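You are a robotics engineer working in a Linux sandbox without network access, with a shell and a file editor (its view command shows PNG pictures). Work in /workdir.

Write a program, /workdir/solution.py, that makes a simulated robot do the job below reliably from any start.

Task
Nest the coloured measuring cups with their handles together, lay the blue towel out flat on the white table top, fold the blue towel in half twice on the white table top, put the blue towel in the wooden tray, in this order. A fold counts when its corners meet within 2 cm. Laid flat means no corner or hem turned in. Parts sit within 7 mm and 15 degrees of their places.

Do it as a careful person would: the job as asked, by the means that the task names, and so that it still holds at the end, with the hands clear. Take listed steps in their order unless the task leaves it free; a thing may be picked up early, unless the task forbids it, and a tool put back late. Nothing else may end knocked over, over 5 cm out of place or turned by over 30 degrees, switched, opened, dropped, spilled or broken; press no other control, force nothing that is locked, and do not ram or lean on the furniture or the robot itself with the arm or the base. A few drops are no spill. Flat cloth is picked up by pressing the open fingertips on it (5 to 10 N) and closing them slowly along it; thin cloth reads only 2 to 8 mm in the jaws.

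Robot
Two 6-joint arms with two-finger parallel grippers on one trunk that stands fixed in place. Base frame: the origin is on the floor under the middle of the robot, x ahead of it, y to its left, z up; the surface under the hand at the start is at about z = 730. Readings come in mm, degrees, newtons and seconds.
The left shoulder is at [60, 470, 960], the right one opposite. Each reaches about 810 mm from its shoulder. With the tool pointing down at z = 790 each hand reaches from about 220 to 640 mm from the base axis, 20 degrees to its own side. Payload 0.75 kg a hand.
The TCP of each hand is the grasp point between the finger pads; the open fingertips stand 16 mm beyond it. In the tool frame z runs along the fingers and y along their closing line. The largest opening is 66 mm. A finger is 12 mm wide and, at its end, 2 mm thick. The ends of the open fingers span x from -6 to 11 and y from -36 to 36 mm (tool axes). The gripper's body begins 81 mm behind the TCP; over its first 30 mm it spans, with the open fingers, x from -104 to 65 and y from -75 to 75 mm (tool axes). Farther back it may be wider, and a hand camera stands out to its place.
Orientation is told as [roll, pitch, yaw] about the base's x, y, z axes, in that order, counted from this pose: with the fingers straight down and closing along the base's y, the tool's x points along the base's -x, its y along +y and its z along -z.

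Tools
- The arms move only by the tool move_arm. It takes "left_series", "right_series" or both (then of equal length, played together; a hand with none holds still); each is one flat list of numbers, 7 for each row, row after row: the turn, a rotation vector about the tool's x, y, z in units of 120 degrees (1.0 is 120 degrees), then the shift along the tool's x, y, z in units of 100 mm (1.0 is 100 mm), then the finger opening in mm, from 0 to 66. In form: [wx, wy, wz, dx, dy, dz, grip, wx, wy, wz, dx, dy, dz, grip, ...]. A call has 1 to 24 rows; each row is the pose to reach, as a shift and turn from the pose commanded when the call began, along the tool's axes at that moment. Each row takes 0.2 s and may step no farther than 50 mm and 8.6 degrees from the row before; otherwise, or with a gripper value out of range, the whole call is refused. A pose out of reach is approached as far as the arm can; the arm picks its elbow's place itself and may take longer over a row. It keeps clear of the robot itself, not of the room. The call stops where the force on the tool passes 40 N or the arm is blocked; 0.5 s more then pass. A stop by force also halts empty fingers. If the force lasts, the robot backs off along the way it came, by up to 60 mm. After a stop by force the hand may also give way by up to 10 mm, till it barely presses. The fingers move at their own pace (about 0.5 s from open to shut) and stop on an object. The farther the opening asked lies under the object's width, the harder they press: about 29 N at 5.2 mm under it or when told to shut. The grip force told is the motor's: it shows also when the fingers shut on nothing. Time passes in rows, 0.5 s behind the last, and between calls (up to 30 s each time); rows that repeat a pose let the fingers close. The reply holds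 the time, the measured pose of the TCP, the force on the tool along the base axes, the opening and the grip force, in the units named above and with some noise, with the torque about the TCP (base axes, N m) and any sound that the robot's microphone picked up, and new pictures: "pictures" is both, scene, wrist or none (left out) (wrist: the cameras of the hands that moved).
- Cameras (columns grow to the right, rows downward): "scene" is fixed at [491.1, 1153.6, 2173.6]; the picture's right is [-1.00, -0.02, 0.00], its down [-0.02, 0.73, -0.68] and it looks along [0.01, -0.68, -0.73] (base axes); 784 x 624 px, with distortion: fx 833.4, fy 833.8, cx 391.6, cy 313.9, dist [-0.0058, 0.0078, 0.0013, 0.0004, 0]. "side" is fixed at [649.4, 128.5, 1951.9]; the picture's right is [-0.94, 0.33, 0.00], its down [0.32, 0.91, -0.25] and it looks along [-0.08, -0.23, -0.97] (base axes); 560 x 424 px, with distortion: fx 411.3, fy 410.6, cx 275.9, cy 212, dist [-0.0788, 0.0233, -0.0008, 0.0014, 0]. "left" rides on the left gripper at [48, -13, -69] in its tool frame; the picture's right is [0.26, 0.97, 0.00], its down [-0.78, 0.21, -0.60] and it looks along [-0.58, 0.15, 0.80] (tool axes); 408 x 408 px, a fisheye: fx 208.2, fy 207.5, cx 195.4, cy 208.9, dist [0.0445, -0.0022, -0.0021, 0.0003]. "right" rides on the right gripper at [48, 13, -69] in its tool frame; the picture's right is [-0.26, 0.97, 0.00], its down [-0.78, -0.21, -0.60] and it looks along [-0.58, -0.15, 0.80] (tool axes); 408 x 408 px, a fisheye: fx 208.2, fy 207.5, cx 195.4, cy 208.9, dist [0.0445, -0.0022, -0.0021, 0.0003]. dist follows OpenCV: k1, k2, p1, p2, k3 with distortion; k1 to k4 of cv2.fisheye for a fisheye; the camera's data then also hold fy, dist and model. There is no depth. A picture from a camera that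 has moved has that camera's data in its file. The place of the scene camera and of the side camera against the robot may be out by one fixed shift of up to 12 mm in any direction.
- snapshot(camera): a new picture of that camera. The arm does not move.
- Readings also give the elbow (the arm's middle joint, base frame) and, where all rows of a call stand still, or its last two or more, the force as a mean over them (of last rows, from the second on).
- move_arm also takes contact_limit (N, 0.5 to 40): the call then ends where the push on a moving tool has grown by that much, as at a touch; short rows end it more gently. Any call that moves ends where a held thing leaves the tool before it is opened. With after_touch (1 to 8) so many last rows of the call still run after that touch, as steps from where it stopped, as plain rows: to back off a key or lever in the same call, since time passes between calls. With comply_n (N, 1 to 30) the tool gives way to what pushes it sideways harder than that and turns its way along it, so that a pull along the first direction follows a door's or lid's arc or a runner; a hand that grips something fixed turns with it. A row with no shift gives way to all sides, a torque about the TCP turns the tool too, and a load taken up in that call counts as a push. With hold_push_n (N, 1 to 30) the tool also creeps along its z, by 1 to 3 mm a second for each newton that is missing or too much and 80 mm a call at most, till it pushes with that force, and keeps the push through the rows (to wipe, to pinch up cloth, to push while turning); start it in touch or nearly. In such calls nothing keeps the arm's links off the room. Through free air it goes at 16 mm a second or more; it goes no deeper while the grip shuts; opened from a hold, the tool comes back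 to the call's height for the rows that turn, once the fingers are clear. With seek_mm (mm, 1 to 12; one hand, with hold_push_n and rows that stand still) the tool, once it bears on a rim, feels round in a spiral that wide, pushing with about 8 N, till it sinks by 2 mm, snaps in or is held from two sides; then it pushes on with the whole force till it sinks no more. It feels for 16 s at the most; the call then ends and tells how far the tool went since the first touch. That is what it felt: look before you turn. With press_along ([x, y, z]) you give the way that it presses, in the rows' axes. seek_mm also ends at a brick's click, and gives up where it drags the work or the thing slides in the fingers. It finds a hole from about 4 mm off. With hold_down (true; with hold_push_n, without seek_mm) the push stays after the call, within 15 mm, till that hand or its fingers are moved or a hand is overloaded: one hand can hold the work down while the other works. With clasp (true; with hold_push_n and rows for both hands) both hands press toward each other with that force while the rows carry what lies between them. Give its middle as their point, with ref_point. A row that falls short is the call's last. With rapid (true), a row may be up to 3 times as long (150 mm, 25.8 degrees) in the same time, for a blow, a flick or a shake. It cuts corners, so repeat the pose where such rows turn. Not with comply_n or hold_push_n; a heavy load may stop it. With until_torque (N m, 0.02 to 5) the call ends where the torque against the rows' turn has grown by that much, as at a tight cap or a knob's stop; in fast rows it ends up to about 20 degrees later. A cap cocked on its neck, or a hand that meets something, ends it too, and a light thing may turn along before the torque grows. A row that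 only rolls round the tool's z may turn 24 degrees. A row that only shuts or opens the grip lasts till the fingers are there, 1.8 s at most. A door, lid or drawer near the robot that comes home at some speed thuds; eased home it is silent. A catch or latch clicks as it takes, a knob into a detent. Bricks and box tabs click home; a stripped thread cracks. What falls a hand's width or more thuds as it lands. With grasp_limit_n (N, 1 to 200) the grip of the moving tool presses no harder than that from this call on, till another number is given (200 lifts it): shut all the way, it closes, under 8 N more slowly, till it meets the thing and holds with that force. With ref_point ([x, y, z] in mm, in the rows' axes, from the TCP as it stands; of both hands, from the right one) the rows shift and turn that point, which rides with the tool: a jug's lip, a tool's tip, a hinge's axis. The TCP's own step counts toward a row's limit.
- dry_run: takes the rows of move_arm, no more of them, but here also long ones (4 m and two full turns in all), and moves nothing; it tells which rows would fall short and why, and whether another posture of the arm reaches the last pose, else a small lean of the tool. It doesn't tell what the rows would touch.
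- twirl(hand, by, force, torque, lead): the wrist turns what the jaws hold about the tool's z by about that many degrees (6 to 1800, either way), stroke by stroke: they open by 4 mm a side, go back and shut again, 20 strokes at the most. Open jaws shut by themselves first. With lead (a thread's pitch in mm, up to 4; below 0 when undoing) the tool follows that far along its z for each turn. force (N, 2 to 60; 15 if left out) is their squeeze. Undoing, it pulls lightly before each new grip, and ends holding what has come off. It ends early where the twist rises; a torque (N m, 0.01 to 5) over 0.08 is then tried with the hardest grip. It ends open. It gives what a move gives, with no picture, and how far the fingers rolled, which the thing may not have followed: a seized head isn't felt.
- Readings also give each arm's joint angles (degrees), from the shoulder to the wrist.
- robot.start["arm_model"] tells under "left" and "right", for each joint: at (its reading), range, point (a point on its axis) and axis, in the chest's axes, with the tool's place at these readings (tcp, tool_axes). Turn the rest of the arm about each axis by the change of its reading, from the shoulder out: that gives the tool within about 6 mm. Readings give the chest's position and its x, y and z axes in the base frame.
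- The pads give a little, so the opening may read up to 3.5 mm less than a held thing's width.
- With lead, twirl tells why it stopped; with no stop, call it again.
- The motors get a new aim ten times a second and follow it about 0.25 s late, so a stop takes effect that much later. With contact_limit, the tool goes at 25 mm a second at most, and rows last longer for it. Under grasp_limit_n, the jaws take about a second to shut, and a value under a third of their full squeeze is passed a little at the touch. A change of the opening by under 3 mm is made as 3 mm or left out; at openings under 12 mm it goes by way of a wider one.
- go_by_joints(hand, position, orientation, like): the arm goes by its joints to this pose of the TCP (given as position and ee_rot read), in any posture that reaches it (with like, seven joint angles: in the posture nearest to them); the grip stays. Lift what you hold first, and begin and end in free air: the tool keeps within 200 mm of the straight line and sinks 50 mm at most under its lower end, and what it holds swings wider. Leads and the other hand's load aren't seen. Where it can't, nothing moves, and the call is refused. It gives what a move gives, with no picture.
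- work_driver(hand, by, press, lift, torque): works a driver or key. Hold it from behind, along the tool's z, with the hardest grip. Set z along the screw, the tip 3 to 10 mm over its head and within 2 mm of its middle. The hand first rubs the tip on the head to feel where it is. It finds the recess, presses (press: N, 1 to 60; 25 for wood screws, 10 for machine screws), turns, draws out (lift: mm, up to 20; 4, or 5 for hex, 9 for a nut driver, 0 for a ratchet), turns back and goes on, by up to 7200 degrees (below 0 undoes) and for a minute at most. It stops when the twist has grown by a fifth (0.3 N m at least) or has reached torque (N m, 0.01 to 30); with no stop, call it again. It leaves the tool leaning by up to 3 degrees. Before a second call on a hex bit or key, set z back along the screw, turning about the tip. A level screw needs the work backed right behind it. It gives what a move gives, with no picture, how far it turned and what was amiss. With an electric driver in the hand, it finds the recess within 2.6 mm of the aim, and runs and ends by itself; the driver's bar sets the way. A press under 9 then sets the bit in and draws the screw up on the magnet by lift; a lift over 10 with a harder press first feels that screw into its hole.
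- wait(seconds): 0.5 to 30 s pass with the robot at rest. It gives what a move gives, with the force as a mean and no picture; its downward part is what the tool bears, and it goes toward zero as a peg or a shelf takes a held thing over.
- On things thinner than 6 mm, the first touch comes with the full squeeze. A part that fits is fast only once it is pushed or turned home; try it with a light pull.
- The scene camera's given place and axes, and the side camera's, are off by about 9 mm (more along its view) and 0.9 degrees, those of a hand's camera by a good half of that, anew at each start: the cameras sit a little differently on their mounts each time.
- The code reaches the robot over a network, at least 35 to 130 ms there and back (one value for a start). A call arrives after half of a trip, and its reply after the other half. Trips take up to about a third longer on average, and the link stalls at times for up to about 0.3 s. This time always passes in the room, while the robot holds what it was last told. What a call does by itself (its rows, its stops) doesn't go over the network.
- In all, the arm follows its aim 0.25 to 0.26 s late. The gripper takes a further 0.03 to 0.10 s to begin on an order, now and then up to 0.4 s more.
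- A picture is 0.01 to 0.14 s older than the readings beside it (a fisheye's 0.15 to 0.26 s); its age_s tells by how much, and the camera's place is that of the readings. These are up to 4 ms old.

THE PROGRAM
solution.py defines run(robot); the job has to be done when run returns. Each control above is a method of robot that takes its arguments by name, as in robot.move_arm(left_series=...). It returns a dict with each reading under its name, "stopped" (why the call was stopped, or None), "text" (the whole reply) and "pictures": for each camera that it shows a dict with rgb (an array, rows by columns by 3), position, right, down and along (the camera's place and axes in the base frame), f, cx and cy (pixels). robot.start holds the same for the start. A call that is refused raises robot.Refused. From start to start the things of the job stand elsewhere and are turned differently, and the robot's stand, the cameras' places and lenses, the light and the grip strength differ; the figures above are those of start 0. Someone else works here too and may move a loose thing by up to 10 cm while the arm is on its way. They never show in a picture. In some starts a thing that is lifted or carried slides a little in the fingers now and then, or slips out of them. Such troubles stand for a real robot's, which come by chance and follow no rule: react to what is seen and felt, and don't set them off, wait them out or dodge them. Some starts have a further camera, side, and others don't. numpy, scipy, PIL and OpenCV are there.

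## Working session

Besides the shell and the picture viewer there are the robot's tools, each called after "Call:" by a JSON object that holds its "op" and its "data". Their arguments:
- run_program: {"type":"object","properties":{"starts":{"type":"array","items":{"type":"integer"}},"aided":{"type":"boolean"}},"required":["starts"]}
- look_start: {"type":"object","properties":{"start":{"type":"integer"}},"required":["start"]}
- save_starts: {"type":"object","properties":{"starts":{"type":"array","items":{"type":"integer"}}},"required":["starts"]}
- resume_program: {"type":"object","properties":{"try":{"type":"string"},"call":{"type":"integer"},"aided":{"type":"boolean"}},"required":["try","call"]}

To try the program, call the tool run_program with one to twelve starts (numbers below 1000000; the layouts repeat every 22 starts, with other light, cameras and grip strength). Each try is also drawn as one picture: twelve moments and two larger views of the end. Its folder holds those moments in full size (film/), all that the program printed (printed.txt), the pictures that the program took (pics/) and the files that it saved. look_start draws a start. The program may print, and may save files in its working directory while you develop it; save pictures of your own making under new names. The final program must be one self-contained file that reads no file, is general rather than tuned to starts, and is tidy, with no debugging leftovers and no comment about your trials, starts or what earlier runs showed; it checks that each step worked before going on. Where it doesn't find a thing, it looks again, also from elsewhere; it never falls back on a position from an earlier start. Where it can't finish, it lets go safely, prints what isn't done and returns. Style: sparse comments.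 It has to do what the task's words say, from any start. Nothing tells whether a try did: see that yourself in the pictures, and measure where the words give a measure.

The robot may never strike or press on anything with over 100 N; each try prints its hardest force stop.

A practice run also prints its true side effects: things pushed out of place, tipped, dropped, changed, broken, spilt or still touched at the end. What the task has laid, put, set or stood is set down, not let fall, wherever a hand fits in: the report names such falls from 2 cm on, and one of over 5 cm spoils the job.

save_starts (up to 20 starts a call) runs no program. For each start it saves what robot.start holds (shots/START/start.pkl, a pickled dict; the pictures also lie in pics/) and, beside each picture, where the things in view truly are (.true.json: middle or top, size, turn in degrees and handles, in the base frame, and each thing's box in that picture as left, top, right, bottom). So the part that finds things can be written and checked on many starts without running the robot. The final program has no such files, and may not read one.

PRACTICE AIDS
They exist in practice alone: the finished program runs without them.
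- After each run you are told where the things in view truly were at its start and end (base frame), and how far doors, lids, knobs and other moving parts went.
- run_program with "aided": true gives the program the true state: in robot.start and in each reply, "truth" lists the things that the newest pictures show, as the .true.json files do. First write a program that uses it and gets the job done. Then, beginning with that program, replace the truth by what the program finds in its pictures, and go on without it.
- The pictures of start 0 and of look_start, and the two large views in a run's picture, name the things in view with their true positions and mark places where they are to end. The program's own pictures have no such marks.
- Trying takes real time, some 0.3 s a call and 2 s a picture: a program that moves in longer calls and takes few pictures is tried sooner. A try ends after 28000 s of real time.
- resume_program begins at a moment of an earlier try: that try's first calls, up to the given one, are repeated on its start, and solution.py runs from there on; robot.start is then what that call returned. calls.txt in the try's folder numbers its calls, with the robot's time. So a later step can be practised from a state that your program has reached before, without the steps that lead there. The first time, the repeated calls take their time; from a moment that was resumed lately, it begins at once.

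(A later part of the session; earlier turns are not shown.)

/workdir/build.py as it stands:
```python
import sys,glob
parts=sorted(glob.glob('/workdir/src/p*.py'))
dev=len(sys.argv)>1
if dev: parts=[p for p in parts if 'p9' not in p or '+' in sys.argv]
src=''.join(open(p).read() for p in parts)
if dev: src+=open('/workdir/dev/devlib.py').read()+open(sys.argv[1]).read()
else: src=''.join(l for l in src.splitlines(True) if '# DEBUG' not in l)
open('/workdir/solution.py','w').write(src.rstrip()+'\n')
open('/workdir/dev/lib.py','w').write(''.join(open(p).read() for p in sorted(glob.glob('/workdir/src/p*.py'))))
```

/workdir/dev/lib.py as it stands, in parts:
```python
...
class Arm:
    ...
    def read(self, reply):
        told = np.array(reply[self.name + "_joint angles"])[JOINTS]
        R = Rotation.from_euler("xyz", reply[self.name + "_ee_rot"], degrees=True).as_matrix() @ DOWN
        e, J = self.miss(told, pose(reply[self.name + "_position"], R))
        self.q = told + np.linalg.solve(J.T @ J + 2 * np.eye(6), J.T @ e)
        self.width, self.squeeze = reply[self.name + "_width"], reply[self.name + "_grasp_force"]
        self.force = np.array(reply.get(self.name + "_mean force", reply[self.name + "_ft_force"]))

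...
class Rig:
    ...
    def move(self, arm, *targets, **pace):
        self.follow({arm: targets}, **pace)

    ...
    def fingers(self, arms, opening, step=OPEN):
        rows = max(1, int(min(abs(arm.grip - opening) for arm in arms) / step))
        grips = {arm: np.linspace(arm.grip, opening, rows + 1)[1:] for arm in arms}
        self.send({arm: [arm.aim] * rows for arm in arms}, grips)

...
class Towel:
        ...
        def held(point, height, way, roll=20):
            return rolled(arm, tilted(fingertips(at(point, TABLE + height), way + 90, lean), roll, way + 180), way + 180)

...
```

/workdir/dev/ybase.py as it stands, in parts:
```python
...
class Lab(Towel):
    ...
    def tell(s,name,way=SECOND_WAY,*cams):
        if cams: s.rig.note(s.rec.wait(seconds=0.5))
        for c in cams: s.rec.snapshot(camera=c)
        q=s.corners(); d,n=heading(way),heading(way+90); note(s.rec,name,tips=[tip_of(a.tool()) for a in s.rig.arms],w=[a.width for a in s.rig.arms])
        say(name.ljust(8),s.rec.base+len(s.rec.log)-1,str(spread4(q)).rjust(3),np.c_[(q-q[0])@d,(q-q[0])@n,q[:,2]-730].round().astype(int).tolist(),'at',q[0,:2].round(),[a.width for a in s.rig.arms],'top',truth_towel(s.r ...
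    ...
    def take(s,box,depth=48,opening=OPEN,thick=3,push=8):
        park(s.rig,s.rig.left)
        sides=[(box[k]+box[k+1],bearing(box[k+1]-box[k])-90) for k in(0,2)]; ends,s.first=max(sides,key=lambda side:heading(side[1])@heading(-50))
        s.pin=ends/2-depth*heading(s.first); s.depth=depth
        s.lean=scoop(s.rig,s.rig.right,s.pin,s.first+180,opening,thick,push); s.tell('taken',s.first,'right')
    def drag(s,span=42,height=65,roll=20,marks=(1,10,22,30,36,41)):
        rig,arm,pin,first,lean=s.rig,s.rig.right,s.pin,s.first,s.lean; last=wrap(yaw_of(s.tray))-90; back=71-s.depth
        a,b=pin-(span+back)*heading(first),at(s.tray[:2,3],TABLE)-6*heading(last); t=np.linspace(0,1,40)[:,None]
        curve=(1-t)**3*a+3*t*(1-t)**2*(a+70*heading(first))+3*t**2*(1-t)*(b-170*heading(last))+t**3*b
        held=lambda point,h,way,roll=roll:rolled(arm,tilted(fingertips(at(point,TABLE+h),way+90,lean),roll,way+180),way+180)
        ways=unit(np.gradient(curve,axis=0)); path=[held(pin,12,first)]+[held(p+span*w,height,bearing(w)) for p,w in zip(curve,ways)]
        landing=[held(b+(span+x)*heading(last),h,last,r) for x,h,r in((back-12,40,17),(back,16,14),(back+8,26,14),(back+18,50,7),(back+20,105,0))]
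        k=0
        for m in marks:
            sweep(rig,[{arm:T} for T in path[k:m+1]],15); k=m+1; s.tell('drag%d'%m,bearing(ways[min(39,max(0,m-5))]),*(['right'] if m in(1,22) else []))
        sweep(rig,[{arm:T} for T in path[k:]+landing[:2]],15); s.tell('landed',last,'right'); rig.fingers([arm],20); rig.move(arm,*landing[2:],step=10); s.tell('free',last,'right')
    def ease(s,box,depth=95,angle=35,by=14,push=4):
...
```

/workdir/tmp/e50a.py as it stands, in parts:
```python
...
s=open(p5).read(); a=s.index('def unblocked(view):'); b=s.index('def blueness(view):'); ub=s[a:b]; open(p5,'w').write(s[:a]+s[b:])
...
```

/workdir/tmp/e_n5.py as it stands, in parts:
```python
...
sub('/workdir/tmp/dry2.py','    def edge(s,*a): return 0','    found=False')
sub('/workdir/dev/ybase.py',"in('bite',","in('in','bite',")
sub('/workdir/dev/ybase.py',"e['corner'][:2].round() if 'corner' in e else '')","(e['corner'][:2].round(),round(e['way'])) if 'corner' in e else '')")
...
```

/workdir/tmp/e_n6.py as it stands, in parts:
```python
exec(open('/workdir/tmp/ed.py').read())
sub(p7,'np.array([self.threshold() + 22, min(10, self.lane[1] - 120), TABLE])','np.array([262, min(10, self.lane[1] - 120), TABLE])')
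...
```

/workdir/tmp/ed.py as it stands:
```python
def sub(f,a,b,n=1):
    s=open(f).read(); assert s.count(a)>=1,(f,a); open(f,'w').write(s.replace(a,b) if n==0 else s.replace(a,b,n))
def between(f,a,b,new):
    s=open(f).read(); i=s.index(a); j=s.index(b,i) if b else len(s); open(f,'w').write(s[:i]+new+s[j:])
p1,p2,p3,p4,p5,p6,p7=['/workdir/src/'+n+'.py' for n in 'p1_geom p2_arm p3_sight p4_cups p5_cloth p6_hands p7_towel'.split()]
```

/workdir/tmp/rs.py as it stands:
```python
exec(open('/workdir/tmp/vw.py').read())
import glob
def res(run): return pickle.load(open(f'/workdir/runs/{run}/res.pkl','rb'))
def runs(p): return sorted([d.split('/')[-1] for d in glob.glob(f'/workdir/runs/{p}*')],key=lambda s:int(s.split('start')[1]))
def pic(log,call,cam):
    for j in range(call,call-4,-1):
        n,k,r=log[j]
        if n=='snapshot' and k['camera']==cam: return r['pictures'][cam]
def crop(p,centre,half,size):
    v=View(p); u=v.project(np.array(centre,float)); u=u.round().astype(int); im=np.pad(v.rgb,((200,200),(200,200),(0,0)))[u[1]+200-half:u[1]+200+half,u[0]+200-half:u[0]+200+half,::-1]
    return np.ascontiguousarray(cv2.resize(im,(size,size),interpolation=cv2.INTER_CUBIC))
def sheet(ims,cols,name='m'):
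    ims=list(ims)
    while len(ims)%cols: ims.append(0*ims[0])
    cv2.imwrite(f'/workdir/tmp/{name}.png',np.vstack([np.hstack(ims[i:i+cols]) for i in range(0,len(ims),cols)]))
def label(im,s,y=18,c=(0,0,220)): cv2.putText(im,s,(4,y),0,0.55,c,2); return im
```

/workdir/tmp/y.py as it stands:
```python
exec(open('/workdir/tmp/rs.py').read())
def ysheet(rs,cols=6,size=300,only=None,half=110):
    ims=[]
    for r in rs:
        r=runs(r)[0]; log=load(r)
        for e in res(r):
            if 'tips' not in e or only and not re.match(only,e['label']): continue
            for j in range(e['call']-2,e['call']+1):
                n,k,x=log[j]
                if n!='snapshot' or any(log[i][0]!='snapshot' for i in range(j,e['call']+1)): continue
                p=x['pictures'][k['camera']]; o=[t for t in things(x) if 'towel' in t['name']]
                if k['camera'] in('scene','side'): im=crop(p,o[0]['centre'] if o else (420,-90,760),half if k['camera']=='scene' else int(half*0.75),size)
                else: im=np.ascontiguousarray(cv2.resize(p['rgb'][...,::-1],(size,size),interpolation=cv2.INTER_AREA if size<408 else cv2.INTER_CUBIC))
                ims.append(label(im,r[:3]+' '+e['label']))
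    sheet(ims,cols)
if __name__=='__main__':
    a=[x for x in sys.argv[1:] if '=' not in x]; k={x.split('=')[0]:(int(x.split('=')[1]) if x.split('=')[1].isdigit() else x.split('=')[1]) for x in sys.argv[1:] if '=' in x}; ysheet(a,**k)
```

View /workdir/tmp/m.png

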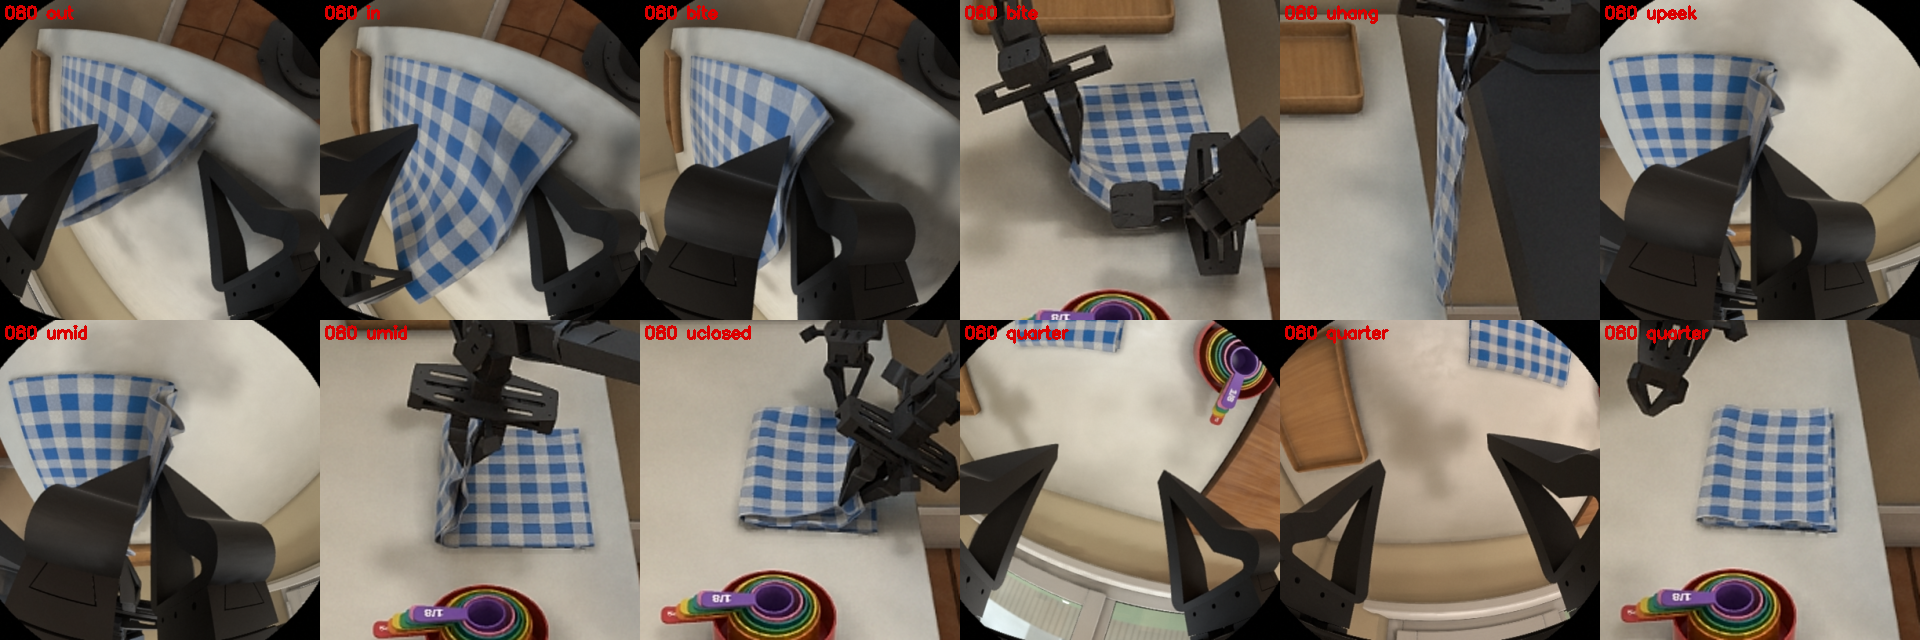

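Call:
{"op": "resume_program", "data": {"try": "080_start79", "call": 618, "aided": true}}

```text
start 79: the program ran to its end; ended at 933 s after 30 calls; force stops 0; side effects: none; picture: runs/081_start79/film.png
truly, at the start (base frame, mm): plastic measure middle [592.0, 70.0, 753.0], turned -2.0 degrees; plastic measure middle [699.0, -116.0, 753.0], turned 9.0 degrees; plastic measure middle [354.0, 179.0, 753.0], turned 149.0 degrees; plastic measure middle [392.0, -23.0, 752.0], turned 179.0 degrees; plastic measure middle [676.0, 208.0, 752.0], turned -34.0 degrees; plastic measure middle [356.0, -131.0, 752.0], turned -90.0 degrees; plastic measure middle [278.0, 30.0, 751.0], turned -97.0 degrees; blue towel middle [505.0, -273.0, 758.0], its own corners [[544.0, -275.0, 731.0], [477.0, -399.0, 731.0], [553.0, -315.0, 731.0], [487.0, -143.0, 731.0]], 18% lying open; white table top top [595.0, -240.0, 730.0], turned 90.0 degrees; wooden tray top [458.0, -545.0, 736.0], turned -89.0 degrees; wooden tray middle [458.0, -545.0, 745.0], turned -89.0 degrees
truly, at the end (base frame, mm): plastic measure middle [436.0, 179.0, 753.0], turned 1.0 degrees; plastic measure middle [437.0, 176.0, 757.0], turned 2.0 degrees; plastic measure middle [436.0, 174.0, 761.0], turned 1.0 degrees; plastic measure middle [435.0, 176.0, 764.0], turned 2.0 degrees; plastic measure middle [434.0, 175.0, 768.0], turned 1.0 degrees; plastic measure middle [435.0, 176.0, 771.0], turned -2.0 degrees; plastic measure middle [437.0, 178.0, 775.0], turned 1.0 degrees; blue towel middle [456.0, -560.0, 741.0], its own corners [[545.0, -498.0, 744.0], [532.0, -478.0, 740.0], [548.0, -463.0, 740.0], [550.0, -464.0, 739.0]], 28% lying open; white table top top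 [595.0, -240.0, 730.0], turned 90.0 degrees; wooden tray top [458.0, -545.0, 736.0], turned -89.0 degrees; wooden tray middle [458.0, -545.0, 745.0], turned -89.0 degrees
taken    630  16 [[0, 0, 1], [-11, -2, 2], [-9, -13, 4], [1, -12, 7]] at [309.   9.] [65.9, 11.8] top 756.0
drag1    634  17 [[0, 0, 1], [-10, -4, 3], [-8, -14, 4], [1, -11, 7]] at [302.  11.] [65.9, 3.7] top 819.0
drag30   637  25 [[0, 0, 1], [-10, -3, 3], [-5, -16, 4], [15, -7, 7]] at [ 525. -314.] [65.9, 3.3] top 818.0
drag41   639  32 [[0, 0, 9], [-2, -2, 11], [10, -19, 10], [30, -8, 13]] at [ 549. -453.] [65.9, 3.3] top 813.0
landed   643  39 [[0, 0, 10], [-1, -2, 10], [15, -18, 10], [37, -8, 14]] at [ 547. -470.] [65.9, 3.7] top 768.0
free     648  35 [[0, 0, 9], [-1, -2, 10], [14, -18, 10], [34, -5, 14]] at [ 547. -470.] [65.9, 19.6] top 758.0
clock 6455 6561
```

Call:
{"op": "resume_program", "data": {"try": "080_start79", "call": 618, "aided": true}}

```text
start 79: the program ran to its end; ended at 934 s after 30 calls; force stops 0; side effects: none; picture: runs/082_start79/film.png
truly, at the start (base frame, mm): plastic measure middle [592.0, 70.0, 753.0], turned -2.0 degrees; plastic measure middle [699.0, -116.0, 753.0], turned 9.0 degrees; plastic measure middle [354.0, 179.0, 753.0], turned 149.0 degrees; plastic measure middle [392.0, -23.0, 752.0], turned 179.0 degrees; plastic measure middle [676.0, 208.0, 752.0], turned -34.0 degrees; plastic measure middle [356.0, -131.0, 752.0], turned -90.0 degrees; plastic measure middle [278.0, 30.0, 751.0], turned -97.0 degrees; blue towel middle [505.0, -273.0, 758.0], its own corners [[544.0, -275.0, 731.0], [477.0, -399.0, 731.0], [553.0, -315.0, 731.0], [487.0, -143.0, 731.0]], 18% lying open; white table top top [595.0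, -240.0, 730.0], turned 90.0 degrees; wooden tray top [458.0, -545.0, 736.0], turned -89.0 degrees; wooden tray middle [458.0, -545.0, 745.0], turned -89.0 degrees
truly, at the end (base frame, mm): plastic measure middle [436.0, 179.0, 753.0], turned 1.0 degrees; plastic measure middle [437.0, 176.0, 757.0], turned 2.0 degrees; plastic measure middle [436.0, 174.0, 761.0], turned 1.0 degrees; plastic measure middle [435.0, 176.0, 764.0], turned 2.0 degrees; plastic measure middle [434.0, 175.0, 768.0], turned 1.0 degrees; plastic measure middle [435.0, 176.0, 771.0], turned -2.0 degrees; plastic measure middle [437.0, 178.0, 775.0], turned 1.0 degrees; blue towel middle [455.0, -555.0, 744.0], its own corners [[553.0, -493.0, 743.0], [547.0, -479.0, 741.0], [546.0, -479.0, 739.0], [544.0, -466.0, 739.0]], 24% lying open; white table top top [595.0, -240.0, 730.0], turned 90.0 degrees; wooden tray top [458.0, -545.0, 736.0], turned -89.0 degrees; wooden tray middle [458.0, -545.0, 745.0], turned -89.0 degrees
taken    630  17 [[0, 0, 1], [-10, -1, 2], [-7, 0, 4], [6, 1, 7]] at [323.  16.] [65.9, 4.8] top 757.0
drag1    634  16 [[0, 0, 1], [-10, -1, 2], [-8, -1, 4], [5, 0, 6]] at [320.  16.] [65.9, 3.3] top 810.0
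drag30   637  15 [[0, 0, 1], [-9, -2, 2], [-6, -1, 4], [5, 1, 6]] at [ 528. -332.] [65.9, 3.3] top 811.0
drag41   639  22 [[0, 0, 8], [8, -1, 9], [8, -1, 11], [21, 4, 13]] at [ 544. -465.] [65.9, 3.3] top 809.0
landed   643  29 [[0, 0, 9], [13, 2, 9], [14, 2, 11], [28, 8, 13]] at [ 541. -472.] [65.9, 3.7] top 775.0
free     648  29 [[0, 0, 9], [13, 2, 9], [13, 3, 11], [27, 9, 13]] at [ 541. -472.] [65.9, 19.6] top 778.0
clock 6617 6719
```

```bash
cd /workdir; python3 - <<'EOF'
exec(open('/workdir/tmp/ed.py').read())
f='/workdir/dev/ybase.py'
sub(f,"in((back-12,40,17),(back,16,14),(back+8,26,14),(back+18,50,7),(back+20,105,0))]","in((back-14,40,roll),(back-6,18,roll),(back,14,max(0,roll)),(back+8,26,5),(back+18,50,5),(back+20,105,0))]")
sub(f,"path[k:]+landing[:2]],15); s.tell('landed',last,'right'); rig.fingers([arm],20); rig.move(arm,*landing[2:],step=10)","path[k:]+landing[:3]],15); s.tell('landed',last); rig.fingers([arm],20); rig.move(arm,*landing[3:],step=10)")
sub(f,"path=[held(pin,12,first)]","path=[held(pin,12,first,5)]")
sub(f,"*(['right'] if m in(1,22) else [])","*(['right'] if m in(1,) else [])")
EOF
mk(){ cat > tmp/q/$1.todo <<EOF
# 080_start79 618
box=np.array([[297,9,730],[280,-206,730],[417,-218,730],[452,-2,730.]]); T.take(box,$2); $4 T.drag($3)
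EOF
}
mk 28 "38,60" "span=34,roll=-32,marks=(1,30,41)"; mk 29 "22,42" "span=44,roll=-20,marks=(1,30,41)"; mk 30 "55,66" "span=24,roll=-20,marks=(1,30,41)" "T.squeeze(200);"; python3 build.py dev/ybase.py; python3 tmp/y.py 081_start79 082_start79 cols=8 size=240
```

```text
(no output)
```

Call:
{"op": "resume_program", "data": {"try": "080_start79", "call": 618, "aided": true}}

```text
start 79: the program ran to its end; ended at 938 s after 28 calls; force stops 0; side effects: none; picture: runs/083_start79/film.png
truly, at the start (base frame, mm): plastic measure middle [592.0, 70.0, 753.0], turned -2.0 degrees; plastic measure middle [699.0, -116.0, 753.0], turned 9.0 degrees; plastic measure middle [354.0, 179.0, 753.0], turned 149.0 degrees; plastic measure middle [392.0, -23.0, 752.0], turned 179.0 degrees; plastic measure middle [676.0, 208.0, 752.0], turned -34.0 degrees; plastic measure middle [356.0, -131.0, 752.0], turned -90.0 degrees; plastic measure middle [278.0, 30.0, 751.0], turned -97.0 degrees; blue towel middle [505.0, -273.0, 758.0], its own corners [[544.0, -275.0, 731.0], [477.0, -399.0, 731.0], [553.0, -315.0, 731.0], [487.0, -143.0, 731.0]], 18% lying open; white table top top [595.0, -240.0, 730.0], turned 90.0 degrees; wooden tray top [458.0, -545.0, 736.0], turned -89.0 degrees; wooden tray middle [458.0, -545.0, 745.0], turned -89.0 degrees
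truly, at the end (base frame, mm): plastic measure middle [436.0, 179.0, 753.0], turned 1.0 degrees; plastic measure middle [437.0, 176.0, 757.0], turned 2.0 degrees; plastic measure middle [436.0, 174.0, 761.0], turned 1.0 degrees; plastic measure middle [435.0, 176.0, 764.0], turned 2.0 degrees; plastic measure middle [434.0, 175.0, 768.0], turned 1.0 degrees; plastic measure middle [435.0, 176.0, 771.0], turned -2.0 degrees; plastic measure middle [437.0, 178.0, 775.0], turned 1.0 degrees; blue towel middle [458.0, -551.0, 741.0], its own corners [[559.0, -490.0, 743.0], [555.0, -475.0, 741.0], [554.0, -473.0, 739.0], [557.0, -471.0, 738.0]], 26% lying open; white table top top [595.0, -240.0, 730.0], turned 90.0 degrees; wooden tray top [458.0, -545.0, 736.0], turned -89.0 degrees; wooden tray middle [458.0, -545.0, 745.0], turned -89.0 degrees
taken    630  19 [[0, 0, 1], [-11, 0, 2], [-7, 0, 4], [6, -2, 10]] at [326.  16.] [65.9, 4.8] top 768.0
drag1    634  16 [[0, 0, 2], [-6, -2, 3], [-4, -2, 4], [10, -3, 7]] at [326.  21.] [65.9, 3.3] top 811.0
drag30   637  17 [[0, 0, 2], [-6, -3, 3], [-2, -3, 4], [11, -2, 7]] at [ 541. -334.] [65.9, 3.3] top 809.0
drag41   639  20 [[0, 0, 8], [2, -4, 9], [4, -3, 11], [19, -1, 13]] at [ 555. -471.] [65.9, 3.3] top 811.0
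landed   641  21 [[0, 0, 8], [3, -3, 9], [5, -2, 11], [20, 1, 13]] at [ 554. -477.] [65.9, 3.3] top 766.0
free     646  20 [[0, 0, 8], [2, -3, 9], [4, -2, 11], [19, 2, 13]] at [ 554. -477.] [65.9, 20.4] top 761.0
clock 6947 7059
```

Call:
{"op": "resume_program", "data": {"try": "080_start79", "call": 618, "aided": true}}

```text
start 79: the program ran to its end; ended at 933 s after 28 calls; force stops 0; side effects: none; picture: runs/084_start79/film.png
truly, at the start (base frame, mm): plastic measure middle [592.0, 70.0, 753.0], turned -2.0 degrees; plastic measure middle [699.0, -116.0, 753.0], turned 9.0 degrees; plastic measure middle [354.0, 179.0, 753.0], turned 149.0 degrees; plastic measure middle [392.0, -23.0, 752.0], turned 179.0 degrees; plastic measure middle [676.0, 208.0, 752.0], turned -34.0 degrees; plastic measure middle [356.0, -131.0, 752.0], turned -90.0 degrees; plastic measure middle [278.0, 30.0, 751.0], turned -97.0 degrees; blue towel middle [505.0, -273.0, 758.0], its own corners [[544.0, -275.0, 731.0], [477.0, -399.0, 731.0], [553.0, -315.0, 731.0], [487.0, -143.0, 731.0]], 18% lying open; white table top top [595.0, -240.0, 730.0], turned 90.0 degrees; wooden tray top [458.0, -545.0, 736.0], turned -89.0 degrees; wooden tray middle [458.0, -545.0, 745.0], turned -89.0 degrees
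truly, at the end (base frame, mm): plastic measure middle [436.0, 179.0, 753.0], turned 1.0 degrees; plastic measure middle [437.0, 176.0, 757.0], turned 2.0 degrees; plastic measure middle [436.0, 174.0, 761.0], turned 1.0 degrees; plastic measure middle [435.0, 176.0, 764.0], turned 2.0 degrees; plastic measure middle [434.0, 175.0, 768.0], turned 1.0 degrees; plastic measure middle [435.0, 176.0, 771.0], turned -2.0 degrees; plastic measure middle [437.0, 178.0, 775.0], turned 1.0 degrees; blue towel middle [480.0, -562.0, 740.0], its own corners [[588.0, -549.0, 743.0], [593.0, -505.0, 748.0], [594.0, -506.0, 744.0], [593.0, -516.0, 740.0]], 27% lying open; white table top top [595.0, -240.0, 730.0], turned 90.0 degrees; wooden tray top [458.0, -549.0, 736.0], turned -90.0 degrees; wooden tray middle [458.0, -549.0, 745.0], turned -90.0 degrees
taken    630  33 [[0, 0, 1], [-10, -2, 2], [-8, -4, 4], [23, -3, 8]] at [313.  12.] [65.9, 3.0] top 769.0
drag1    634  33 [[0, 0, 1], [-11, -4, 2], [-10, -6, 4], [20, 1, 9]] at [311.  13.] [65.9, 1.9] top 806.0
drag30   637  37 [[0, 0, 1], [-12, 2, 3], [-12, 0, 4], [23, -10, 9]] at [ 576. -348.] [65.9, 1.9] top 809.0
drag41   639  42 [[0, 0, 11], [-11, 2, 16], [-11, 2, 20], [30, -5, 12]] at [ 589. -496.] [65.9, 1.9] top 815.0
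landed   641  46 [[0, 0, 9], [-10, 2, 14], [-11, 2, 17], [34, -5, 13]] at [ 589. -518.] [65.9, 1.9] top 781.0
free     646  45 [[0, 0, 10], [-10, 1, 14], [-11, 0, 18], [33, -5, 13]] at [ 590. -522.] [65.9, 20.0] top 764.0
clock 7117 7225
```

Call:
{"op": "resume_program", "data": {"try": "080_start79", "call": 618, "aided": true}}

```text
start 79: the program ran to its end; ended at 940 s after 30 calls; force stops 0; side effects: none; picture: runs/085_start79/film.png
truly, at the start (base frame, mm): plastic measure middle [592.0, 70.0, 753.0], turned -2.0 degrees; plastic measure middle [699.0, -116.0, 753.0], turned 9.0 degrees; plastic measure middle [354.0, 179.0, 753.0], turned 149.0 degrees; plastic measure middle [392.0, -23.0, 752.0], turned 179.0 degrees; plastic measure middle [676.0, 208.0, 752.0], turned -34.0 degrees; plastic measure middle [356.0, -131.0, 752.0], turned -90.0 degrees; plastic measure middle [278.0, 30.0, 751.0], turned -97.0 degrees; blue towel middle [505.0, -273.0, 758.0], its own corners [[544.0, -275.0, 731.0], [477.0, -399.0, 731.0], [553.0, -315.0, 731.0], [487.0, -143.0, 731.0]], 18% lying open; white table top top [595.0, -240.0, 730.0], turned 90.0 degrees; wooden tray top [458.0, -545.0, 736.0], turned -89.0 degrees; wooden tray middle [458.0, -545.0, 745.0], turned -89.0 degrees
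truly, at the end (base frame, mm): plastic measure middle [436.0, 179.0, 753.0], turned 1.0 degrees; plastic measure middle [437.0, 176.0, 757.0], turned 2.0 degrees; plastic measure middle [436.0, 174.0, 761.0], turned 1.0 degrees; plastic measure middle [435.0, 176.0, 764.0], turned 2.0 degrees; plastic measure middle [434.0, 175.0, 768.0], turned 1.0 degrees; plastic measure middle [435.0, 176.0, 771.0], turned -2.0 degrees; plastic measure middle [437.0, 178.0, 775.0], turned 1.0 degrees; blue towel middle [464.0, -539.0, 744.0], its own corners [[575.0, -503.0, 744.0], [573.0, -479.0, 740.0], [571.0, -475.0, 739.0], [570.0, -474.0, 737.0]], 25% lying open; white table top top [595.0, -240.0, 730.0], turned 90.0 degrees; wooden tray top [458.0, -545.0, 736.0], turned -89.0 degrees; wooden tray middle [458.0, -545.0, 745.0], turned -89.0 degrees
taken    631  11 [[0, 0, 1], [-11, -2, 2], [-10, -2, 4], [-1, -4, 7]] at [321.  13.] [65.9, 12.6] top 760.0
drag1    636  18 [[0, 0, 2], [-10, -1, 2], [-9, 0, 3], [7, 2, 6]] at [338.  13.] [65.9, 10.4] top 835.0
drag30   639  21 [[0, 0, 1], [-10, 1, 2], [-8, 1, 3], [10, 0, 6]] at [ 551. -350.] [65.9, 9.6] top 828.0
drag41   641  23 [[0, 0, 7], [2, 1, 9], [4, 2, 10], [22, 2, 13]] at [ 567. -481.] [65.9, 8.1] top 827.0
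landed   643  22 [[0, 0, 7], [1, 1, 9], [2, 3, 9], [21, 5, 13]] at [ 567. -480.] [65.9, 8.1] top 775.0
free     648  30 [[0, 0, 7], [1, 1, 9], [5, 3, 10], [29, 5, 14]] at [ 567. -480.] [65.9, 20.4] top 783.0
clock 7279 7384
```

```bash
cd /workdir; python3 tmp/y.py 081_start79 082_start79 083_start79 084_start79 085_start79 cols=6 size=320 only='taken|drag1|free' half=90
```

```text
(no output)
```

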